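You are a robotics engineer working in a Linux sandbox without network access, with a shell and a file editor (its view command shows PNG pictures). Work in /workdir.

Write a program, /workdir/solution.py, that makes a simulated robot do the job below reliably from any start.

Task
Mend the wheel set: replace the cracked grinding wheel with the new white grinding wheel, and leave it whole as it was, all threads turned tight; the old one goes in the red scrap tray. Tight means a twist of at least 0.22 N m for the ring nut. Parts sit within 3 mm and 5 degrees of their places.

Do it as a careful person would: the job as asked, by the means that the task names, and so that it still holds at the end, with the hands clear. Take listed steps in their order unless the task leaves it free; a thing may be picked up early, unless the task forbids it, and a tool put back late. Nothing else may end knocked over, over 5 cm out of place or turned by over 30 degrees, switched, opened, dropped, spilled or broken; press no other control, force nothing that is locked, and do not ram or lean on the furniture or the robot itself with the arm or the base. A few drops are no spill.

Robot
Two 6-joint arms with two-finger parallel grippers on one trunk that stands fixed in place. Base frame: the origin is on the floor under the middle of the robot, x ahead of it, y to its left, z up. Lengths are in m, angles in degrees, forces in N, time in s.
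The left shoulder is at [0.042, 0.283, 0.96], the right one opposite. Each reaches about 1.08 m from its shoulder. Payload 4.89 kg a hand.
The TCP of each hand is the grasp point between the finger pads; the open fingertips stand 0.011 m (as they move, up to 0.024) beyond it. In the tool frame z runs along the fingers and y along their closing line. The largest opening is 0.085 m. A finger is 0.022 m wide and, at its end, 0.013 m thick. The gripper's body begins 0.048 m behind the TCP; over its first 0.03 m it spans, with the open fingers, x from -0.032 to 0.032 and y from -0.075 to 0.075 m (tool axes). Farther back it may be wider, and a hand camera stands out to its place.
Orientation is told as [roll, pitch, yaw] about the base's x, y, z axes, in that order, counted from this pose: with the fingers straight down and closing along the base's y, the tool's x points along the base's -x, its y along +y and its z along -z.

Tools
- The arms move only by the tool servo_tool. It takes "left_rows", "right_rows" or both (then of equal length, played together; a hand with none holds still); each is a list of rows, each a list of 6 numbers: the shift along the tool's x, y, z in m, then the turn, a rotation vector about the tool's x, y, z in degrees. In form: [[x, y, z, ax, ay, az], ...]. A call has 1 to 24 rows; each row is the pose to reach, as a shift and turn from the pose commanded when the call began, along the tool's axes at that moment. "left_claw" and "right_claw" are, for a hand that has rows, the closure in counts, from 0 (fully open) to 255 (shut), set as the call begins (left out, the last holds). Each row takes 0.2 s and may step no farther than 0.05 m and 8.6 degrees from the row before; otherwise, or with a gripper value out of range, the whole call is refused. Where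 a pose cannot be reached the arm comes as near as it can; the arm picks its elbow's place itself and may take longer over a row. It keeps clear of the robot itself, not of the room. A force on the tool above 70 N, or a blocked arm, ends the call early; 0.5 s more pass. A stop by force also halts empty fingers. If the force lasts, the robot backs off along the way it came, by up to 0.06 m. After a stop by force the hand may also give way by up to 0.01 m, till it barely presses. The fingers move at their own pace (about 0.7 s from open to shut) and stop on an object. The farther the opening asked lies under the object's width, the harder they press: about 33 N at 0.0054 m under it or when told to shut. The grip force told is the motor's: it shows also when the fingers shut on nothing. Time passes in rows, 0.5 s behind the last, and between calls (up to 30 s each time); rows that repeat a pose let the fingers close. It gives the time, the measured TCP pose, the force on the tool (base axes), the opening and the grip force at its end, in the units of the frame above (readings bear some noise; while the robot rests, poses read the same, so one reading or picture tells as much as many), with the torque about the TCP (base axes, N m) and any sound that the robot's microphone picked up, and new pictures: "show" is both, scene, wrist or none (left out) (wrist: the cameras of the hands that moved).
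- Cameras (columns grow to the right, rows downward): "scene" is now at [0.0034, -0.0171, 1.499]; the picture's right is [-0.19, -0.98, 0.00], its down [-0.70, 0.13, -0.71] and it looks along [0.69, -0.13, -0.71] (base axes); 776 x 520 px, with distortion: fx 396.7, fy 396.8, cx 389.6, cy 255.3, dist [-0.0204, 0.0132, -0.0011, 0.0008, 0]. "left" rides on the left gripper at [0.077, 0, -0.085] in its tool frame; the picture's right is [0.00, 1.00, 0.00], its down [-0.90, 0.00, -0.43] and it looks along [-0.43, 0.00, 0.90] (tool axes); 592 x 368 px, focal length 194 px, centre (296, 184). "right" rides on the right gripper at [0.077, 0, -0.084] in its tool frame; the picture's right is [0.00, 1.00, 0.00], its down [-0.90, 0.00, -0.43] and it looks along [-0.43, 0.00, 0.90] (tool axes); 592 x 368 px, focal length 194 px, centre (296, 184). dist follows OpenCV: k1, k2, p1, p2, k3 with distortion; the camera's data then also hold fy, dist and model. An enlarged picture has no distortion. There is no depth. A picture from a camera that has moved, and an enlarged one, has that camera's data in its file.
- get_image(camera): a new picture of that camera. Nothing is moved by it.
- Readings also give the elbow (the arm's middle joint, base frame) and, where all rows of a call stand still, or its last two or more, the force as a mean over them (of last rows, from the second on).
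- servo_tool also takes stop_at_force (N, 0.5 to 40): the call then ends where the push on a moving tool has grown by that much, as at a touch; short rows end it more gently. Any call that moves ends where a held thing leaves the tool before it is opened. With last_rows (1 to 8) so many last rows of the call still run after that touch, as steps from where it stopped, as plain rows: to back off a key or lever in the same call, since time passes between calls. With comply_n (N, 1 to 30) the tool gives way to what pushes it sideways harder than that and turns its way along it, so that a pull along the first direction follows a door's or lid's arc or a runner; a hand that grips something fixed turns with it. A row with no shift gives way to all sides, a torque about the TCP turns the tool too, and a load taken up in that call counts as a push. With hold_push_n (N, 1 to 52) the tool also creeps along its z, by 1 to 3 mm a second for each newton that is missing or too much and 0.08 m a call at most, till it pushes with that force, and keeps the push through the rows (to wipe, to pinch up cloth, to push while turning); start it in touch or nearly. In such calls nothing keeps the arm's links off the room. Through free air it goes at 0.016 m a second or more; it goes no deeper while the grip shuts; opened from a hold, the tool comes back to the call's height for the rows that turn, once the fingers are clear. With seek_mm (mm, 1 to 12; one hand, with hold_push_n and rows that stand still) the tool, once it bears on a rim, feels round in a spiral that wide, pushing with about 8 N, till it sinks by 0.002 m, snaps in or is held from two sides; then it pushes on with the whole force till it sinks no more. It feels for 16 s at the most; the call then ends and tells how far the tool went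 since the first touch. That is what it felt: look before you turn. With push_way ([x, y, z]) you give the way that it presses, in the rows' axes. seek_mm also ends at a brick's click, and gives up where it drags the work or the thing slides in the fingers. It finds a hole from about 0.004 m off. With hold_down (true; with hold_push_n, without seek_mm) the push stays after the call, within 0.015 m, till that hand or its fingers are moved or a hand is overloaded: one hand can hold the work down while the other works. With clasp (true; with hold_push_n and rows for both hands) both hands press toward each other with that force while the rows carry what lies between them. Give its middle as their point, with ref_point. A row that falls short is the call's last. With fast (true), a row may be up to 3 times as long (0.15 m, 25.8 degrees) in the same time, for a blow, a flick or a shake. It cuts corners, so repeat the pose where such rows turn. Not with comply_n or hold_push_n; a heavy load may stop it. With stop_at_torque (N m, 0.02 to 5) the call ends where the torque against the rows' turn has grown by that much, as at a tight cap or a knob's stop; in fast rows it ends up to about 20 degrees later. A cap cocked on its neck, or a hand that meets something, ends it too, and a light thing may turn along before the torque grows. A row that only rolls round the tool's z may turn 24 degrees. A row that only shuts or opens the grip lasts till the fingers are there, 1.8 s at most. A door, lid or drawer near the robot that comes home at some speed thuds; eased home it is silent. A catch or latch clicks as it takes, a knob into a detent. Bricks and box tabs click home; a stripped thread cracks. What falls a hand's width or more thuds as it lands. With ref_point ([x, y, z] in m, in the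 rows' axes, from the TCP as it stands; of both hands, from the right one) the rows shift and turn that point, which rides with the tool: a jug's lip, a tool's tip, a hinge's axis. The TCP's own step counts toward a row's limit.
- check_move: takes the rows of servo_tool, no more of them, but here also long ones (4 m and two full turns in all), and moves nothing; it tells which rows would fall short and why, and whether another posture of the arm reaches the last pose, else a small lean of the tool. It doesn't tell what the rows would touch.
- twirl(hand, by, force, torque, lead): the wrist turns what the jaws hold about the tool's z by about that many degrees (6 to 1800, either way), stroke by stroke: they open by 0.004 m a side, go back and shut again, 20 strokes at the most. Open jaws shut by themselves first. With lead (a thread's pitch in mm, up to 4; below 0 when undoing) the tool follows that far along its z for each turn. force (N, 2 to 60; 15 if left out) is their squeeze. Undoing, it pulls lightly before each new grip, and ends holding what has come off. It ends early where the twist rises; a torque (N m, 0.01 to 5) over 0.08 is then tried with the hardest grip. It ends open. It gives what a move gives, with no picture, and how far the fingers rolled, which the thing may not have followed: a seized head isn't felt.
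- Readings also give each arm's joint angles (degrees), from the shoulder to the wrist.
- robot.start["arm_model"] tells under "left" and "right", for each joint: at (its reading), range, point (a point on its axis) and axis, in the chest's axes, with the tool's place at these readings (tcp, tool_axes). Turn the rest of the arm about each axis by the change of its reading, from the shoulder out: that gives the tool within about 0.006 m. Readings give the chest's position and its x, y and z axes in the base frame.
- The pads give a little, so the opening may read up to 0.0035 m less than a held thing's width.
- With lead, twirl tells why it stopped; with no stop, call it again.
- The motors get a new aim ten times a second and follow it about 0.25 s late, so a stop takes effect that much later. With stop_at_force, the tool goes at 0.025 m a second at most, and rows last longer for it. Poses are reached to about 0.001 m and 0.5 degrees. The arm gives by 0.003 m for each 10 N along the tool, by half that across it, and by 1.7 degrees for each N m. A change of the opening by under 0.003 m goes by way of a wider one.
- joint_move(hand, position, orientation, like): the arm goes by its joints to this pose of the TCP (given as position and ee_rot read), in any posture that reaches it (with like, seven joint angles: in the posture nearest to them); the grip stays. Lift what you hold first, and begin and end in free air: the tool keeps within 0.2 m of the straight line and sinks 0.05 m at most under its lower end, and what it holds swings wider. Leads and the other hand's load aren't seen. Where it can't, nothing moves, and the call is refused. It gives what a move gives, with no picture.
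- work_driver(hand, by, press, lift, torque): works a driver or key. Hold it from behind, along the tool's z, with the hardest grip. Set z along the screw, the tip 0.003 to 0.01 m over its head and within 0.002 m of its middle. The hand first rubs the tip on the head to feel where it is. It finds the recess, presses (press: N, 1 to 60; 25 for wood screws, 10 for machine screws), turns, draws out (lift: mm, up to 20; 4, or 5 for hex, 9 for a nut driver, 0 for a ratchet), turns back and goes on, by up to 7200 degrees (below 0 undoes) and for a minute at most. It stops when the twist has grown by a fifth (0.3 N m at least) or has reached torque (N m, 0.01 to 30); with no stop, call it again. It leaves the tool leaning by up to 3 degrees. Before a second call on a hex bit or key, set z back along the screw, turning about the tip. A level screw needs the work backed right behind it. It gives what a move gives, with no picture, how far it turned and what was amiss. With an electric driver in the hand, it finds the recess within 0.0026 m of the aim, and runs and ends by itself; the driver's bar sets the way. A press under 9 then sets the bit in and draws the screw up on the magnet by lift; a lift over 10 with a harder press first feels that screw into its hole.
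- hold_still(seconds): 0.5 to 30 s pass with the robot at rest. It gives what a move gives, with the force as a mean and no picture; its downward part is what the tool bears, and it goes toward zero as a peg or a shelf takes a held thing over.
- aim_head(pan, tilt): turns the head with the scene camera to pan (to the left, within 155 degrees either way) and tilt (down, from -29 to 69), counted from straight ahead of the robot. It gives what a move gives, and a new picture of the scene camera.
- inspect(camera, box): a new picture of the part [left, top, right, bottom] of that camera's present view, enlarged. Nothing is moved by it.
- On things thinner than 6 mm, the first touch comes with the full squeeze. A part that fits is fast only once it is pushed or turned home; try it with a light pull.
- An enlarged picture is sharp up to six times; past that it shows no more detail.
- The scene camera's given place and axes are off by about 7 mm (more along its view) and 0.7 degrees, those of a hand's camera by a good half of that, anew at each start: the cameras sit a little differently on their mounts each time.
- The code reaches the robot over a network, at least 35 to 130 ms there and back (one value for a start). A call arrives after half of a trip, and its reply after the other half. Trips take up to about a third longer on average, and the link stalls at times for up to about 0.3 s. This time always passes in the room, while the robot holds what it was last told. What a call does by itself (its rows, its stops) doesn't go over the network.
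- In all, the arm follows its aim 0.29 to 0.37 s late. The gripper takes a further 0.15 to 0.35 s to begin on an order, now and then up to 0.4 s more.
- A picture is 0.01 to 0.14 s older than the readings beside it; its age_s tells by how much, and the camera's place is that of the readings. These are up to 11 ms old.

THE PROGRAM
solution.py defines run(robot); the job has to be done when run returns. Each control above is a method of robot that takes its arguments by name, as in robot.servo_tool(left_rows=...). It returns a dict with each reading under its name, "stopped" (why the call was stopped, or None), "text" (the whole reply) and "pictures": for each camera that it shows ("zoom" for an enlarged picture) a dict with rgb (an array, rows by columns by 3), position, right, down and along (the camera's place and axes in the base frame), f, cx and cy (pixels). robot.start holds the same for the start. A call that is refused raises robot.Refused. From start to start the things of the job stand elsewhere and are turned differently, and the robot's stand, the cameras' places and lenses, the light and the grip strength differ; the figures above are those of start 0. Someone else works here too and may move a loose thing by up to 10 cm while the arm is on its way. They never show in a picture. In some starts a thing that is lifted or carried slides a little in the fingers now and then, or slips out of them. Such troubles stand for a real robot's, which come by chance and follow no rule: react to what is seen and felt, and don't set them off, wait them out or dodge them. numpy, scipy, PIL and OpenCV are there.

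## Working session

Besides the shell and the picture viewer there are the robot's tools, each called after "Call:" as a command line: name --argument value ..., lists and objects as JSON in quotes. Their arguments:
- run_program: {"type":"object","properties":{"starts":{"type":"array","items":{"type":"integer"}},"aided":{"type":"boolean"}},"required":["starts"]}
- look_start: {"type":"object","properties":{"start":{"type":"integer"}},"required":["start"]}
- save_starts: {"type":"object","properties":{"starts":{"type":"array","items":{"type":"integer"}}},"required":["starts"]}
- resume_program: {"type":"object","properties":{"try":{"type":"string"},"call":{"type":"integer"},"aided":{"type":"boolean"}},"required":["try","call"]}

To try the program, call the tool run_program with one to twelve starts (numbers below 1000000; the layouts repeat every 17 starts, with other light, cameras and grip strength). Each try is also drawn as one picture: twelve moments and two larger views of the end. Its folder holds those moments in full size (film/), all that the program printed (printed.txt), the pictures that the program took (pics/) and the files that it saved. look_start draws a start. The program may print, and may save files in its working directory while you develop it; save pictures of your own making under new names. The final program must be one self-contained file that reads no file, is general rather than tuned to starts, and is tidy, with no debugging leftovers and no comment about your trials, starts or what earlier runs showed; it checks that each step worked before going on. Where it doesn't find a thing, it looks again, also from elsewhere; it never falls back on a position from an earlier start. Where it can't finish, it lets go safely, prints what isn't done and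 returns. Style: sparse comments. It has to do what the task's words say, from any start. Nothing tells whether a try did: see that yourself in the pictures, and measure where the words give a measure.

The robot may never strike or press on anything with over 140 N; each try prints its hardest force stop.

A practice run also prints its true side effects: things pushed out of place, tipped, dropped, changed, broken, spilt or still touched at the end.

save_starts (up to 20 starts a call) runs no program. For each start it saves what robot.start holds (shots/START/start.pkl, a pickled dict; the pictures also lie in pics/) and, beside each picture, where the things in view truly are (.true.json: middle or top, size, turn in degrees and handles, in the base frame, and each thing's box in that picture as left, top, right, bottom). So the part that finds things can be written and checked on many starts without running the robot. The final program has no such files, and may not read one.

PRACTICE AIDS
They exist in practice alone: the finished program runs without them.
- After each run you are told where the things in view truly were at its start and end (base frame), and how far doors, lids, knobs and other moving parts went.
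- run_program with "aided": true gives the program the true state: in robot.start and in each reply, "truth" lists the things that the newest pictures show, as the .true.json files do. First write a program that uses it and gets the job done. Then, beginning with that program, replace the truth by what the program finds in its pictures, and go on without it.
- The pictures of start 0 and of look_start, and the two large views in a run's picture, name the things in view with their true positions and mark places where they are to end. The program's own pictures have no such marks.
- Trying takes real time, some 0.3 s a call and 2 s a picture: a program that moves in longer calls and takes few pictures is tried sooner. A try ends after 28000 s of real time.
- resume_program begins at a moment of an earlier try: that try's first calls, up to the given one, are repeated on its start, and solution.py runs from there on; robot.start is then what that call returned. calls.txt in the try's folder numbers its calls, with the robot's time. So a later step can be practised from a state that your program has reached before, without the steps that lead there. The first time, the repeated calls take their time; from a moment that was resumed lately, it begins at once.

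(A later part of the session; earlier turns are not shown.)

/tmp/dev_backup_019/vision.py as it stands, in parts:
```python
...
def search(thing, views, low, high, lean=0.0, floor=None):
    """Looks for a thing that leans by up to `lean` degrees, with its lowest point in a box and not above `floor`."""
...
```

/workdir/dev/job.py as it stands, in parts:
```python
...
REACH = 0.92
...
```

Call:
run_program --starts '[42,43,44,45,46,47,48,49,50,51,52,53]' --aided true

```text
start 42: the program ran to its end; ended at 622 s after 280 calls; force stops 0; side effects: wheel flange on the floor; picture: runs/021_start42/film.png
truly, at the start (base frame, m): wheel hub middle [0.868, -0.07, 0.791], turned -90.0 degrees; white grinding wheel middle [0.868, -0.31, 0.767], turned -90.0 degrees; wheel flange middle [0.868, -0.07, 0.793], turned -90.0 degrees; spacer ring middle [0.868, -0.07, 0.805], turned -90.0 degrees; ring nut middle [0.868, -0.07, 0.819], turned -90.0 degrees; cracked grinding wheel middle [0.868, -0.07, 0.779], turned -90.0 degrees; wheel scrap top [0.868, 0.19, 0.724], turned -90.0 degrees
truly, at the end (base frame, m): wheel hub middle [0.868, -0.07, 0.791], turned -87.0 degrees; white grinding wheel middle [0.868, -0.31, 0.767], turned -90.0 degrees; spacer ring middle [0.687, 0.084, 0.725], turned -87.0 degrees; ring nut middle [0.757, -0.225, 0.727], turned 150.0 degrees; cracked grinding wheel middle [0.868, -0.07, 0.779], turned -87.0 degrees; wheel scrap top [0.868, 0.19, 0.724], turned -90.0 degrees
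Stopped: the flange is not to be found. Not done: take off the flange, scrap the cracked wheel, fit the white wheel, fit the flange, fit the spacer ring, screw on the ring nut, check the tray.
calls 280 pics 78 time 621.6

start 43: the program ran to its end; ended at 1080 s after 525 calls; force stops 0; side effects: none; picture: runs/021_start43/film.png
truly, at the start (base frame, m): wheel hub middle [0.718, -0.02, 0.791], turned -90.0 degrees; white grinding wheel middle [0.718, -0.26, 0.767], turned -90.0 degrees; wheel flange middle [0.718, -0.02, 0.793], turned -90.0 degrees; spacer ring middle [0.718, -0.02, 0.805], turned -90.0 degrees; ring nut middle [0.718, -0.02, 0.819], turned -90.0 degrees; cracked grinding wheel middle [0.718, -0.02, 0.779], turned -90.0 degrees; wheel scrap top [0.718, 0.24, 0.724], turned -90.0 degrees; red scrap tray middle [0.718, 0.24, 0.735], turned -90.0 degrees
truly, at the end (base frame, m): wheel hub middle [0.718, -0.02, 0.791], turned -93.0 degrees; white grinding wheel middle [0.718, -0.02, 0.779], turned -90.0 degrees; wheel flange middle [0.718, -0.02, 0.793], turned -100.0 degrees; spacer ring middle [0.718, -0.02, 0.805], turned -89.0 degrees; ring nut middle [0.718, -0.02, 0.819], turned -19.0 degrees; cracked grinding wheel middle [0.703, 0.222, 0.731], turned -91.0 degrees; wheel scrap top [0.718, 0.241, 0.724], turned -90.0 degrees; red scrap tray middle [0.718, 0.241, 0.735], turned -90.0 degrees
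The white wheel is on, the ring nut is tight and the cracked wheel is in the tray.
calls 525 pics 98 time 1079.6

start 44: the program ran to its end; ended at 1273 s after 629 calls; force stops 0; side effects: none; picture: runs/021_start44/film.png
truly, at the start (base frame, m): wheel hub middle [0.818, -0.02, 0.791], turned -90.0 degrees; white grinding wheel middle [0.818, -0.26, 0.767], turned -90.0 degrees; wheel flange middle [0.818, -0.02, 0.793], turned -90.0 degrees; spacer ring middle [0.818, -0.02, 0.805], turned -90.0 degrees; ring nut middle [0.818, -0.02, 0.819], turned -90.0 degrees; cracked grinding wheel middle [0.818, -0.02, 0.779], turned -90.0 degrees; wheel scrap top [0.818, 0.24, 0.724], turned -90.0 degrees; red scrap tray middle [0.818, 0.24, 0.735], turned -90.0 degrees
truly, at the end (base frame, m): wheel hub middle [0.818, -0.02, 0.791], turned -93.0 degrees; white grinding wheel middle [0.818, -0.02, 0.779], turned -102.0 degrees; wheel flange middle [0.818, -0.02, 0.793], turned -90.0 degrees; spacer ring middle [0.818, -0.02, 0.805], turned 12.0 degrees; ring nut middle [0.818, -0.02, 0.819], turned -29.0 degrees; cracked grinding wheel middle [0.816, 0.24, 0.731], turned -88.0 degrees; wheel scrap top [0.818, 0.24, 0.724], turned -90.0 degrees
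The white wheel is on, the ring nut is tight and the cracked wheel is in the tray.
calls 629 pics 121 time 1273.2

start 45: the program ran to its end; ended at 715 s after 334 calls; force stops 0; side effects: none; picture: runs/021_start45/film.png
truly, at the start (base frame, m): wheel hub middle [0.718, -0.07, 0.791], turned -90.0 degrees; white grinding wheel middle [0.718, -0.31, 0.767], turned -90.0 degrees; wheel flange middle [0.718, -0.07, 0.793], turned -90.0 degrees; spacer ring middle [0.718, -0.07, 0.805], turned -90.0 degrees; ring nut middle [0.718, -0.07, 0.819], turned -90.0 degrees; cracked grinding wheel middle [0.718, -0.07, 0.779], turned -90.0 degrees; wheel scrap top [0.718, 0.19, 0.724], turned -90.0 degrees; red scrap tray middle [0.718, 0.19, 0.735], turned -90.0 degrees
truly, at the end (base frame, m): wheel hub middle [0.718, -0.07, 0.791], turned -90.0 degrees; white grinding wheel middle [0.675, -0.071, 0.787], turned -98.0 degrees; wheel flange middle [0.587, -0.356, 0.726], turned 15.0 degrees; spacer ring middle [0.547, -0.28, 0.725], turned -87.0 degrees; ring nut middle [0.613, -0.226, 0.727], turned 149.0 degrees; cracked grinding wheel middle [0.712, 0.188, 0.731], turned -89.0 degrees; wheel scrap top [0.718, 0.19, 0.724], turned -90.0 degrees; red scrap tray middle [0.718, 0.19, 0.735], turned -90.0 degrees
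Stopped: the white wheel is not to be found. Not done: fit the white wheel, fit the flange, fit the spacer ring, screw on the ring nut, check the tray.
calls 334 pics 90 time 715.1

start 46: the program ran to its end; ended at 860 s after 412 calls; force stops 0; side effects: none; picture: runs/021_start46/film.png
truly, at the start (base frame, m): wheel hub middle [0.768, 0.03, 0.791], turned -90.0 degrees; white grinding wheel middle [0.768, -0.21, 0.767], turned -90.0 degrees; wheel flange middle [0.768, 0.03, 0.793], turned -90.0 degrees; spacer ring middle [0.768, 0.03, 0.805], turned -90.0 degrees; ring nut middle [0.768, 0.03, 0.819], turned -90.0 degrees; cracked grinding wheel middle [0.768, 0.03, 0.779], turned -90.0 degrees; wheel scrap top [0.768, 0.29, 0.724], turned -90.0 degrees; red scrap tray middle [0.768, 0.29, 0.735], turned -90.0 degrees
truly, at the end (base frame, m): wheel hub middle [0.768, 0.03, 0.791], turned -93.0 degrees; white grinding wheel middle [0.768, 0.03, 0.779], turned -94.0 degrees; wheel flange middle [0.768, 0.03, 0.793], turned -90.0 degrees; spacer ring middle [0.768, 0.03, 0.805], turned -14.0 degrees; ring nut middle [0.768, 0.03, 0.819], turned -8.0 degrees; cracked grinding wheel middle [0.765, 0.297, 0.731], turned -91.0 degrees; wheel scrap top [0.769, 0.295, 0.724], turned -91.0 degrees; red scrap tray middle [0.769, 0.295, 0.735], turned -91.0 degrees
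The white wheel is on, the ring nut is tight and the cracked wheel is in the tray.
calls 412 pics 75 time 859.8

start 47: the program ran to its end; ended at 906 s after 448 calls; force stops 0; side effects: none; picture: runs/021_start47/film.png
truly, at the start (base frame, m): wheel hub middle [0.868, 0.03, 0.791], turned -90.0 degrees; white grinding wheel middle [0.868, -0.21, 0.767], turned -90.0 degrees; wheel flange middle [0.868, 0.03, 0.793], turned -90.0 degrees; spacer ring middle [0.868, 0.03, 0.805], turned -90.0 degrees; ring nut middle [0.868, 0.03, 0.819], turned -90.0 degrees; cracked grinding wheel middle [0.868, 0.03, 0.779], turned -90.0 degrees; wheel scrap top [0.868, 0.29, 0.724], turned -90.0 degrees
truly, at the end (base frame, m): wheel hub middle [0.868, 0.03, 0.791], turned -93.0 degrees; white grinding wheel middle [0.868, 0.03, 0.779], turned -93.0 degrees; wheel flange middle [0.868, 0.03, 0.793], turned -108.0 degrees; spacer ring middle [0.868, 0.03, 0.805], turned -84.0 degrees; ring nut middle [0.868, 0.03, 0.819], turned -26.0 degrees; cracked grinding wheel middle [0.869, 0.286, 0.731], turned -90.0 degrees; wheel scrap top [0.868, 0.29, 0.724], turned -90.0 degrees
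The white wheel is on, the ring nut is tight and the cracked wheel is in the tray.
calls 448 pics 73 time 905.5

start 48: the program ran to its end; ended at 922 s after 458 calls; force stops 0; side effects: none; picture: runs/021_start48/film.png
truly, at the start (base frame, m): wheel hub middle [0.768, 0.03, 0.791], turned -90.0 degrees; white grinding wheel middle [0.768, -0.21, 0.767], turned -90.0 degrees; wheel flange middle [0.768, 0.03, 0.793], turned -90.0 degrees; spacer ring middle [0.768, 0.03, 0.805], turned -90.0 degrees; ring nut middle [0.768, 0.03, 0.819], turned -90.0 degrees; cracked grinding wheel middle [0.768, 0.03, 0.779], turned -90.0 degrees; wheel scrap top [0.768, 0.29, 0.724], turned -90.0 degrees; red scrap tray middle [0.768, 0.29, 0.735], turned -90.0 degrees
truly, at the end (base frame, m): wheel hub middle [0.768, 0.03, 0.791], turned -93.0 degrees; white grinding wheel middle [0.768, 0.03, 0.779], turned -93.0 degrees; wheel flange middle [0.768, 0.03, 0.793], turned -80.0 degrees; spacer ring middle [0.768, 0.03, 0.805], turned 3.0 degrees; ring nut middle [0.768, 0.03, 0.819], turned -32.0 degrees; cracked grinding wheel middle [0.764, 0.288, 0.731], turned -89.0 degrees; wheel scrap top [0.768, 0.29, 0.724], turned -90.0 degrees; red scrap tray middle [0.768, 0.29, 0.735], turned -90.0 degrees
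The white wheel is on, the ring nut is tight and the cracked wheel is in the tray.
calls 458 pics 82 time 922.2

start 49: the program ran to its end; ended at 805 s after 378 calls; force stops 0; side effects: none; picture: runs/021_start49/film.png
truly, at the start (base frame, m): wheel hub middle [0.768, -0.02, 0.791], turned -90.0 degrees; white grinding wheel middle [0.768, -0.26, 0.767], turned -90.0 degrees; wheel flange middle [0.768, -0.02, 0.793], turned -90.0 degrees; spacer ring middle [0.768, -0.02, 0.805], turned -90.0 degrees; ring nut middle [0.768, -0.02, 0.819], turned -90.0 degrees; cracked grinding wheel middle [0.768, -0.02, 0.779], turned -90.0 degrees; wheel scrap top [0.768, 0.24, 0.724], turned -90.0 degrees; red scrap tray middle [0.768, 0.24, 0.735], turned -90.0 degrees
truly, at the end (base frame, m): wheel hub middle [0.768, -0.02, 0.791], turned -93.0 degrees; white grinding wheel middle [0.768, -0.02, 0.779], turned -92.0 degrees; wheel flange middle [0.768, -0.02, 0.793], turned -89.0 degrees; spacer ring middle [0.768, -0.02, 0.805], turned -91.0 degrees; ring nut middle [0.768, -0.02, 0.819], turned -44.0 degrees; cracked grinding wheel middle [0.763, 0.238, 0.731], turned -88.0 degrees; wheel scrap top [0.768, 0.24, 0.724], turned -90.0 degrees; red scrap tray middle [0.768, 0.24, 0.735], turned -90.0 degrees
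The white wheel is on, the ring nut is tight and the cracked wheel is in the tray.
calls 378 pics 70 time 805.4

start 50: the program ran to its end; ended at 966 s after 461 calls; force stops 0; side effects: none; picture: runs/021_start50/film.png
truly, at the start (base frame, m): wheel hub middle [0.868, -0.07, 0.791], turned -90.0 degrees; white grinding wheel middle [0.868, -0.31, 0.767], turned -90.0 degrees; wheel flange middle [0.868, -0.07, 0.793], turned -90.0 degrees; spacer ring middle [0.868, -0.07, 0.805], turned -90.0 degrees; ring nut middle [0.868, -0.07, 0.819], turned -90.0 degrees; cracked grinding wheel middle [0.868, -0.07, 0.779], turned -90.0 degrees; wheel scrap top [0.868, 0.19, 0.724], turned -90.0 degrees; red scrap tray middle [0.868, 0.19, 0.735], turned -90.0 degrees
truly, at the end (base frame, m): wheel hub middle [0.868, -0.07, 0.791], turned -93.0 degrees; white grinding wheel middle [0.868, -0.07, 0.779], turned -99.0 degrees; wheel flange middle [0.868, -0.07, 0.793], turned -62.0 degrees; spacer ring middle [0.868, -0.07, 0.805], turned -90.0 degrees; ring nut middle [0.868, -0.07, 0.819], turned -29.0 degrees; cracked grinding wheel middle [0.861, 0.189, 0.731], turned -88.0 degrees; wheel scrap top [0.868, 0.19, 0.724], turned -90.0 degrees
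The white wheel is on, the ring nut is tight and the cracked wheel is in the tray.
calls 461 pics 79 time 966.1

start 51: the program ran to its end; ended at 560 s after 238 calls; force stops 0; side effects: none; picture: runs/021_start51/film.png
truly, at the start (base frame, m): wheel hub middle [0.818, -0.07, 0.791], turned -90.0 degrees; white grinding wheel middle [0.818, -0.31, 0.767], turned -90.0 degrees; wheel flange middle [0.818, -0.07, 0.793], turned -90.0 degrees; spacer ring middle [0.818, -0.07, 0.805], turned -90.0 degrees; ring nut middle [0.818, -0.07, 0.819], turned -90.0 degrees; cracked grinding wheel middle [0.818, -0.07, 0.779], turned -90.0 degrees; wheel scrap top [0.818, 0.19, 0.724], turned -90.0 degrees
truly, at the end (base frame, m): wheel hub middle [0.818, -0.07, 0.791], turned -87.0 degrees; white grinding wheel middle [0.818, -0.31, 0.767], turned -90.0 degrees; wheel flange middle [0.646, -0.366, 0.747], turned 0.0 degrees; spacer ring middle [0.658, -0.297, 0.725], turned -87.0 degrees; ring nut middle [0.708, -0.226, 0.727], turned 150.0 degrees; cracked grinding wheel middle [0.818, -0.07, 0.779], turned -87.0 degrees; wheel scrap top [0.818, 0.19, 0.724], turned -90.0 degrees
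Stopped: the flange is not to be found. Not done: take off the flange, scrap the cracked wheel, fit the white wheel, fit the flange, fit the spacer ring, screw on the ring nut, check the tray.
calls 238 pics 75 time 559.8

start 52: the program ran to its end; ended at 523 s after 223 calls; force stops 0; side effects: none; picture: runs/021_start52/film.png
truly, at the start (base frame, m): wheel hub middle [0.718, 0.08, 0.791], turned -90.0 degrees; white grinding wheel middle [0.718, -0.16, 0.767], turned -90.0 degrees; wheel flange middle [0.718, 0.08, 0.793], turned -90.0 degrees; spacer ring middle [0.718, 0.08, 0.805], turned -90.0 degrees; ring nut middle [0.718, 0.08, 0.819], turned -90.0 degrees; cracked grinding wheel middle [0.718, 0.08, 0.779], turned -90.0 degrees; wheel scrap top [0.718, 0.34, 0.724], turned -90.0 degrees; red scrap tray middle [0.718, 0.34, 0.735], turned -90.0 degrees
truly, at the end (base frame, m): wheel hub middle [0.718, 0.08, 0.791], turned -90.0 degrees; white grinding wheel middle [0.718, -0.16, 0.767], turned -90.0 degrees; wheel flange middle [0.719, 0.08, 0.793], turned -90.0 degrees; spacer ring middle [0.719, 0.08, 0.805], turned -90.0 degrees; ring nut middle [0.638, 0.194, 0.745], turned 110.0 degrees; cracked grinding wheel middle [0.719, 0.08, 0.779], turned -90.0 degrees; wheel scrap top [0.719, 0.347, 0.724], turned -92.0 degrees; red scrap tray middle [0.719, 0.347, 0.735], turned -92.0 degrees
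Stopped: the ring nut is not to be found. Not done: take off the ring nut, take off the spacer ring, take off the flange, scrap the cracked wheel, fit the white wheel, fit the flange, fit the spacer ring, screw on the ring nut, check the tray.
calls 223 pics 74 time 523.1

start 53: the program ran to its end; ended at 1024 s after 514 calls; force stops 0; side effects: none; picture: runs/021_start53/film.png
truly, at the start (base frame, m): wheel hub middle [0.818, -0.02, 0.791], turned -90.0 degrees; white grinding wheel middle [0.818, -0.26, 0.767], turned -90.0 degrees; wheel flange middle [0.818, -0.02, 0.793], turned -90.0 degrees; spacer ring middle [0.818, -0.02, 0.805], turned -90.0 degrees; ring nut middle [0.818, -0.02, 0.819], turned -90.0 degrees; cracked grinding wheel middle [0.818, -0.02, 0.779], turned -90.0 degrees; wheel scrap top [0.818, 0.24, 0.724], turned -90.0 degrees; red scrap tray middle [0.818, 0.24, 0.735], turned -90.0 degrees
truly, at the end (base frame, m): wheel hub middle [0.818, -0.02, 0.791], turned -93.0 degrees; white grinding wheel middle [0.818, -0.02, 0.779], turned -101.0 degrees; wheel flange middle [0.818, -0.02, 0.793], turned -90.0 degrees; spacer ring middle [0.818, -0.02, 0.805], turned 159.0 degrees; ring nut middle [0.818, -0.02, 0.819], turned 75.0 degrees; cracked grinding wheel middle [0.815, 0.243, 0.731], turned -88.0 degrees; wheel scrap top [0.818, 0.24, 0.724], turned -90.0 degrees
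The white wheel is on, the ring nut is tight and the cracked wheel is in the tray.
calls 514 pics 80 time 1024.2
```

```bash
cd /workdir; cat > dev/inj.sh <<'EOF'
#!/bin/bash
for r in /workdir/runs/$1_*; do echo "== ${r##*/}"; grep -E "INJECT|=> (carry|pick|clasp|align|is_home|still_there|screw_on|tighten|unscrew|balance) False|REACH|press_down|=> find " $r/trace.txt | sed 's/^ *//' | python3 -c "
import sys,re
inj=False
for l in sys.stdin:
    l=l.strip()
    if l.startswith('=> find'):
        m=re.search(r't([\d.]+) err \[(.*?)\] tilt (\d+)',l); e=max(abs(float(x)) for x in m[2].split(','))
        if inj or e>3 or float(m[1])>3: print('     ',l[:l.rindex('[')])
        inj=False
    elif 'carry False' in l:
        if not inj: print('   slip')
        inj=True
    else: print('  ',l[:100]); inj=True
"; done | cut -c1-110
EOF
chmod +x dev/inj.sh; dev/inj.sh 021
```

```text
== 021_start42
   INJECT EDGE carry flange
== 021_start43
   INJECT carry flange row 20 of 30
      => find [0.6025, -0.2277, 0.7328] t12.8 err [0.5, 0.3, 0.8] tilt 167 
   slip
      => find [0.6029, -0.2188, 0.7261] t0.0 err [0.9, 0.2, 0.1] tilt 180 
   INJECT carry cracked wheel row 15 of 26
      => find [0.6546, 0.1418, 0.7573] t0.2 err [0.6, -0.2, 0.3] tilt 0 
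   INJECT carry cracked wheel row 8 of 11
      => find [0.7022, 0.2216, 0.7317] t0.1 err [-0.8, -0.4, 0.7] tilt 0 
   INJECT carry white wheel row 11 of 15
      => find [0.6744, -0.0173, 0.7881] t58.0 err [0.4, -0.3, 1.1] tilt 57 
   INJECT carry flange row 27 of 30
      => find [0.7174, -0.0664, 0.7931] t0.5 err [0.4, -0.4, 0.1] tilt 180 
== 021_start44
   INJECT EDGE carry spacer ring
      => find [0.6214, -0.2096, 0.7423] t84.4 err [0.4, 0.4, 0.3] tilt 90 
   INJECT carry cracked wheel row 10 of 15
      => find [0.7037, -0.0042, 0.7339] t4.9 err [0.7, -0.2, -0.1] tilt 5 
   slip
      => find [0.8198, -0.2578, 0.7678] t0.1 err [0.8, 0.2, 0.8] tilt 0 
   INJECT carry white wheel row 8 of 28
      => find [0.7782, -0.1725, 0.7501] t17.5 err [0.2, 0.5, 0.1] tilt 18 
   INJECT carry white wheel row 5 of 20
      => find [0.748, -0.1369, 0.742] t1.7 err [1.0, 0.1, -0.0] tilt 2 
   slip
      => find [0.7684, -0.0132, 0.7844] t53.0 err [0.4, 0.8, 0.4] tilt 53 
== 021_start45
   INJECT carry flange row 7 of 29
      => find [0.655, -0.196, 0.7263] t0.0 err [-0.0, -1.0, 0.3] tilt 180 
   INJECT carry flange row 10 of 17
      => find [0.6127, -0.3021, 0.7263] t0.0 err [0.7, -1.1, 0.3] tilt 180 
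   INJECT carry cracked wheel row 4 of 15
      => find [0.6758, -0.0706, 0.7873] t57.1 err [0.8, -0.6, 0.3] tilt 57 
   INJECT carry white wheel row 10 of 15
== 021_start46
   INJECT carry ring nut row 13 of 22
      => find [0.6952, -0.0718, 0.7273] t0.0 err [-0.8, -0.8, 0.3] tilt 0 
   INJECT EDGE carry spacer ring
      => find [0.5832, -0.155, 0.7253] t0.0 err [-0.8, 0.0, 0.3] tilt 180 
   INJECT carry cracked wheel row 7 of 15
      => find [0.6774, 0.0427, 0.7542] t21.5 err [0.4, -0.3, 0.2] tilt 22 
   INJECT carry cracked wheel row 6 of 24
      => find [0.7073, 0.1048, 0.7532] t20.5 err [0.3, -0.2, 0.2] tilt 21 
   INJECT carry white wheel row 6 of 28
      => find [0.7363, -0.1274, 0.7508] t18.3 err [-0.7, -0.4, 0.8] tilt 18 
== 021_start47
   INJECT carry cracked wheel row 5 of 15
      => find [0.8178, 0.0226, 0.7835] t51.6 err [0.8, 0.6, 0.5] tilt 52 
   INJECT carry flange row 5 of 27
      => find [0.7279, 0.2133, 0.7263] t0.0 err [0.9, 0.3, 0.3] tilt 0 
   slip
      => find [0.7288, 0.2086, 0.7263] t0.0 err [0.8, -0.4, 0.3] tilt 0 
   INJECT carry spacer ring row 20 of 22
      => find [0.8685, 0.0296, 0.8058] t1.6 err [0.5, -0.4, 0.8] tilt 0 
   press_down spacer ring
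      => find [0.725, -0.1261, 0.7273] t0.0 err [0.0, -0.1, 0.3] tilt 0 
   INJECT carry ring nut row 18 of 20
      => find [0.8685, 0.0299, 0.8257] t0.6 err [0.5, -0.1, -0.3] tilt 0 
== 021_start48
   slip
      => find [0.6179, -0.1831, 0.7253] t0.0 err [-0.1, -0.1, 0.3] tilt 0 
   INJECT carry cracked wheel row 14 of 15
      => find [0.6133, 0.0287, 0.7273] t0.0 err [0.3, -0.3, 0.3] tilt 0 
   slip
      => find [0.6128, 0.0236, 0.7273] t0.0 err [-0.2, -0.4, 0.3] tilt 0 
   INJECT carry cracked wheel row 4 of 28
      => find [0.6365, 0.0632, 0.7273] t0.0 err [0.5, 0.2, 0.3] tilt 0 
   INJECT carry flange row 17 of 22
      => find [0.7373, 0.0624, 0.7939] t0.9 err [0.3, -0.6, 0.9] tilt 0 
   INJECT carry spacer ring row 21 of 24
      => find [0.7392, -0.031, 0.7913] t2.8 err [0.2, -0.0, -0.7] tilt 180 
== 021_start49
   INJECT carry flange row 5 of 22
      => find [0.7218, 0.0179, 0.7934] t0.1 err [-1.2, -1.1, 0.4] tilt 0 
   INJECT carry cracked wheel row 10 of 15
      => find [0.6462, -0.0199, 0.7337] t4.4 err [-0.8, -0.9, -0.3] tilt 5 
   INJECT carry white wheel row 14 of 26
      => find [0.6754, -0.1214, 0.7421] t1.6 err [-1.6, -0.4, 0.1] tilt 2 
== 021_start50
   INJECT carry white wheel row 12 of 15
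      => find [0.6699, 0.0286, 0.7372] t7.6 err [-0.1, 0.6, 0.2] tilt 173 
   INJECT carry flange row 19 of 22
      => find [0.8546, -0.0477, 0.8121] t49.5 err [-0.4, 0.3, 0.1] tilt 50 
== 021_start51
   INJECT EDGE carry flange
== 021_start52
   slip
== 021_start53
   INJECT carry ring nut row 16 of 22
      => find [0.7274, -0.1435, 0.7273] t0.0 err [-0.6, -0.5, 0.3] tilt 0 
   INJECT EDGE carry ring nut
      => find [0.7093, -0.2123, 0.7273] t0.0 err [-0.7, -0.3, 0.3] tilt 180 
   INJECT EDGE carry spacer ring
      => find [0.6326, 0.1115, 0.7253] t0.0 err [-1.4, -0.5, 0.3] tilt 180 
   slip
      => find [0.7893, -0.1925, 0.753] t20.1 err [-0.7, -1.5, -0.0] tilt 20 
   INJECT carry white wheel row 19 of 20
      => find [0.6611, -0.0261, 0.7273] t0.0 err [0.1, -1.1, 0.3] tilt 0 
   INJECT carry ring nut row 14 of 18
      => find [0.7932, -0.0549, 0.8064] t32.5 err [-0.8, 0.1, 0.4] tilt 147 
```

```bash
cd /workdir && for r in 51 52 45; do echo "=== $r"; n=$(grep -n INJECT runs/021_start$r/trace.txt | tail -1 | cut -d: -f1); tail -n +$n runs/021_start$r/trace.txt | grep -v "fit_edges\| c[0-9]* t" | sed 's/^ *//' | awk '/^pic/{printf "%s ", $2; next} {print}' | cut -c1-130 | head -42; done
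```

```text
=== 51
INJECT EDGE carry flange
TRUTH wheel flange [0.695, -0.376, 0.853] -87.0 0
TRUTH wheel flange [0.698, -0.361, 0.866] -179.0 77
TRUTH wheel flange [0.699, -0.361, 0.868] -179.0 80
TRUTH wheel flange [0.699, -0.361, 0.762] -179.0 80
TRUTH wheel flange [0.682, -0.366, 0.746] -180.0 90
TRUTH wheel flange [0.651, -0.366, 0.747] 0.0 90
TRUTH wheel flange [0.646, -0.366, 0.747] 0.0 90
=> carry False 
=> put_down False 
find flange
19 20 search flange ([0.7882, -0.5256, 0.7455] t89.6, 0.3192) err [142.2, -159.6, -1.5] tilt 90
21 search flange ([0.8352, -0.4647, 0.7467] t89.7, 0.2184) err [189.2, -98.7, -0.3] tilt 90
22 23 search flange ([0.6824, -0.5631, 0.7505] t89.2, 0.3467) err [36.4, -197.1, 3.5] tilt 90
24 search flange ([0.9361, -0.6188, 0.746] t89.5, 0.2313) err [290.1, -252.8, -1.0] tilt 90
25 26 search flange ([0.7473, -0.0516, 0.76] t42.7, 0.3870) err [101.3, 314.4, 13.0] tilt 90
27 28 search flange ([0.8614, -0.2181, 0.7457] t89.5, 0.3362) err [215.4, 147.9, -1.3] tilt 90
29 search flange ([0.9182, 0.0695, 0.7458] t86.5, 0.1912) err [272.2, 435.5, -1.2] tilt 90
30 31 search flange ([0.8275, -0.0154, 0.7717] t28.4, 0.2105) err [181.5, 350.6, 24.7] tilt 90
32 search flange ([0.6635, -0.1752, 0.7482] t89.8, 0.2241) err [17.5, 190.8, 1.2] tilt 90
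33 34 search flange ([0.8046, -0.2728, 0.7562] t89.7, 0.3306) err [158.6, 93.2, 9.2] tilt 90
35 search flange ([0.8172, -0.0764, 0.7475] t90.0, 0.2354) err [171.2, 289.6, 0.5] tilt 90
36 37 search flange ([0.8017, -0.229, 0.7457] t89.8, 0.3415) err [155.7, 137.0, -1.3] tilt 90
38 search flange ([0.8127, 0.0823, 0.7466] t89.2, 0.1971) err [166.7, 448.3, -0.4] tilt 90
39 40 search flange ([0.7056, 0.1759, 0.7456] t89.4, 0.3335) err [59.6, 541.9, -1.4] tilt 90
41 search flange ([0.6092, 0.1859, 0.7453] t49.1, 0.2006) err [-36.8, 551.9, -1.7] tilt 90
42 43 search flange ([0.7017, 0.0376, 0.7477] t89.6, 0.2944) err [55.7, 403.6, 0.7] tilt 90
44 search flange ([0.7035, 0.3256, 0.7601] t89.5, 0.1870) err [57.5, 691.6, 13.1] tilt 90
45 46 search flange ([0.9481, -0.0754, 0.7483] t89.5, 0.2935) err [302.1, 290.6, 1.3] tilt 90
47 search flange ([0.604, -0.3549, 0.7452] t58.2, 0.2052) err [-42.0, 11.1, -1.8] tilt 90
48 49 search flange ([0.7472, -0.454, 0.7492] t89.4, 0.3153) err [101.2, -88.0, 2.2] tilt 90
50 search flange ([0.7534, -0.4612, 0.7459] t89.8, 0.2009) err [107.4, -95.2, -1.1] tilt 90
51 52 search flange ([0.7917, -0.0015, 0.7464] t89.4, 0.3206) err [145.7, 364.5, -0.6] tilt 90
53 search flange ([0.8538, 0.2494, 0.7461] t89.0, 0.2354) err [207.8, 615.4, -0.9] tilt 90
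54 55 search flange ([0.7056, 0.3516, 0.7506] t89.4, 0.3000) err [59.6, 717.6, 3.6] tilt 90
56 search flange ([0.7054, 0.3504, 0.7456] t89.1, 0.2145) err [59.4, 716.4, -1.4] tilt 90
57 58 search flange ([0.8508, -0.3991, 0.746] t89.6, 0.3182) err [204.8, -33.1, -1.0] tilt 90
59 search flange ([0.7984, -0.1478, 0.7489] t90.0, 0.2306) err [152.4, 218.2, 1.9] tilt 90
60 61 search flange ([0.7761, -0.1021, 0.7722] t17.9, 0.2423) err [130.1, 263.9, 25.2] tilt 90
62 search flange ([0.7966, -0.1111, 0.7406] t15.6, 0.2270) err [150.6, 254.9, -6.4] tilt 90
63 64 search flange ([0.6683, 0.433, 0.7459] t89.2, 0.3181) err [22.3, 799.0, -1.1] tilt 90
65 search flange ([0.6671, 0.4354, 0.7461] t87.9, 0.2079) err [21.1, 801.4, -0.9] tilt 90
=== 52
=== 45
INJECT carry white wheel row 10 of 15
TRUTH white grinding wheel [0.675, -0.071, 0.787] -98.0 58
=> carry False 
=> lower_wheel False 
find white wheel
49 50 search white wheel ([0.6747, -0.072, 0.7888] t58.7, 0.3409) err [-0.3, -1.0, 1.8] tilt 58
51 search white wheel ([0.6748, -0.0721, 0.7884] t57.5, 0.3217) err [-0.2, -1.1, 1.4] tilt 58
52 53 search white wheel ([0.6724, -0.0716, 0.7912] t57.5, 0.8827) err [-2.6, -0.6, 4.2] tilt 58
54 55 search white wheel ([0.6755, -0.0718, 0.7876] t58.6, 0.4703) err [0.5, -0.8, 0.6] tilt 58
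56 search white wheel ([0.6758, -0.0716, 0.7873] t58.2, 0.4453) err [0.8, -0.6, 0.3] tilt 58
57 58 search white wheel ([0.6754, -0.0717, 0.789] t57.5, 0.3881) err [0.4, -0.7, 2.0] tilt 58
59 search white wheel ([0.6756, -0.0718, 0.7887] t57.0, 0.3989) err [0.6, -0.8, 1.7] tilt 58
60 61 search white wheel ([0.6751, -0.0721, 0.7884] t58.7, 0.7754) err [0.1, -1.1, 1.4] tilt 58
62 63 search white wheel ([0.6747, -0.0718, 0.7876] t57.3, 0.4456) err [-0.3, -0.8, 0.6] tilt 58
64 search white wheel ([0.6749, -0.0717, 0.7873] t56.1, 0.4204) err [-0.1, -0.7, 0.3] tilt 58
65 66 search white wheel ([0.6755, -0.0732, 0.7869] t58.7, 0.3188) err [0.5, -2.2, -0.1] tilt 58
67 search white wheel ([0.6763, -0.0719, 0.7895] t56.9, 0.2663) err [1.3, -0.9, 2.5] tilt 58
68 69 search white wheel ([0.6745, -0.0721, 0.7878] t57.8, 0.5773) err [-0.5, -1.1, 0.8] tilt 58
70 71 search white wheel ([0.6749, -0.072, 0.7875] t56.2, 0.4614) err [-0.1, -1.0, 0.5] tilt 58
72 search white wheel ([0.6757, -0.0716, 0.787] t58.0, 0.4337) err [0.7, -0.6, 0.0] tilt 58
73 74 search white wheel ([0.6766, -0.0727, 0.7869] t57.1, 0.6451) err [1.6, -1.7, -0.1] tilt 58
75 76 search white wheel ([0.6748, -0.0718, 0.7866] t56.3, 0.4514) err [-0.2, -0.8, -0.4] tilt 58
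77 search white wheel ([0.6752, -0.0716, 0.7867] t58.6, 0.4224) err [0.2, -0.6, -0.3] tilt 58
78 79 search white wheel ([0.675, -0.0702, 0.7874] t58.5, 0.4183) err [-0.0, 0.8, 0.4] tilt 58
80 search white wheel ([0.6749, -0.0717, 0.7892] t57.7, 0.4242) err [-0.1, -0.7, 2.2] tilt 58
81 82 search white wheel ([0.6755, -0.0716, 0.787] t58.3, 0.4658) err [0.5, -0.6, 0.0] tilt 58
83 search white wheel ([0.6756, -0.0718, 0.7866] t58.3, 0.4326) err [0.6, -0.8, -0.4] tilt 58
84 85 search white wheel ([0.8468, 0.04, 0.8098] t87.5, 0.1149) err [171.8, 111.0, 22.8] tilt 58
86 search white wheel ([0.8389, 0.0338, 0.807] t79.0, 0.0830) err [163.9, 104.8, 20.0] tilt 58
87 88 search white wheel ([0.8484, -0.1642, 0.7931] t61.4, 0.1062) err [173.4, -93.2, 6.1] tilt 58
89 search white wheel ([0.8445, -0.3149, 0.7917] t67.8, 0.0742) err [169.5, -243.9, 4.7] tilt 58tail: invalid number of lines: ‘+’
```

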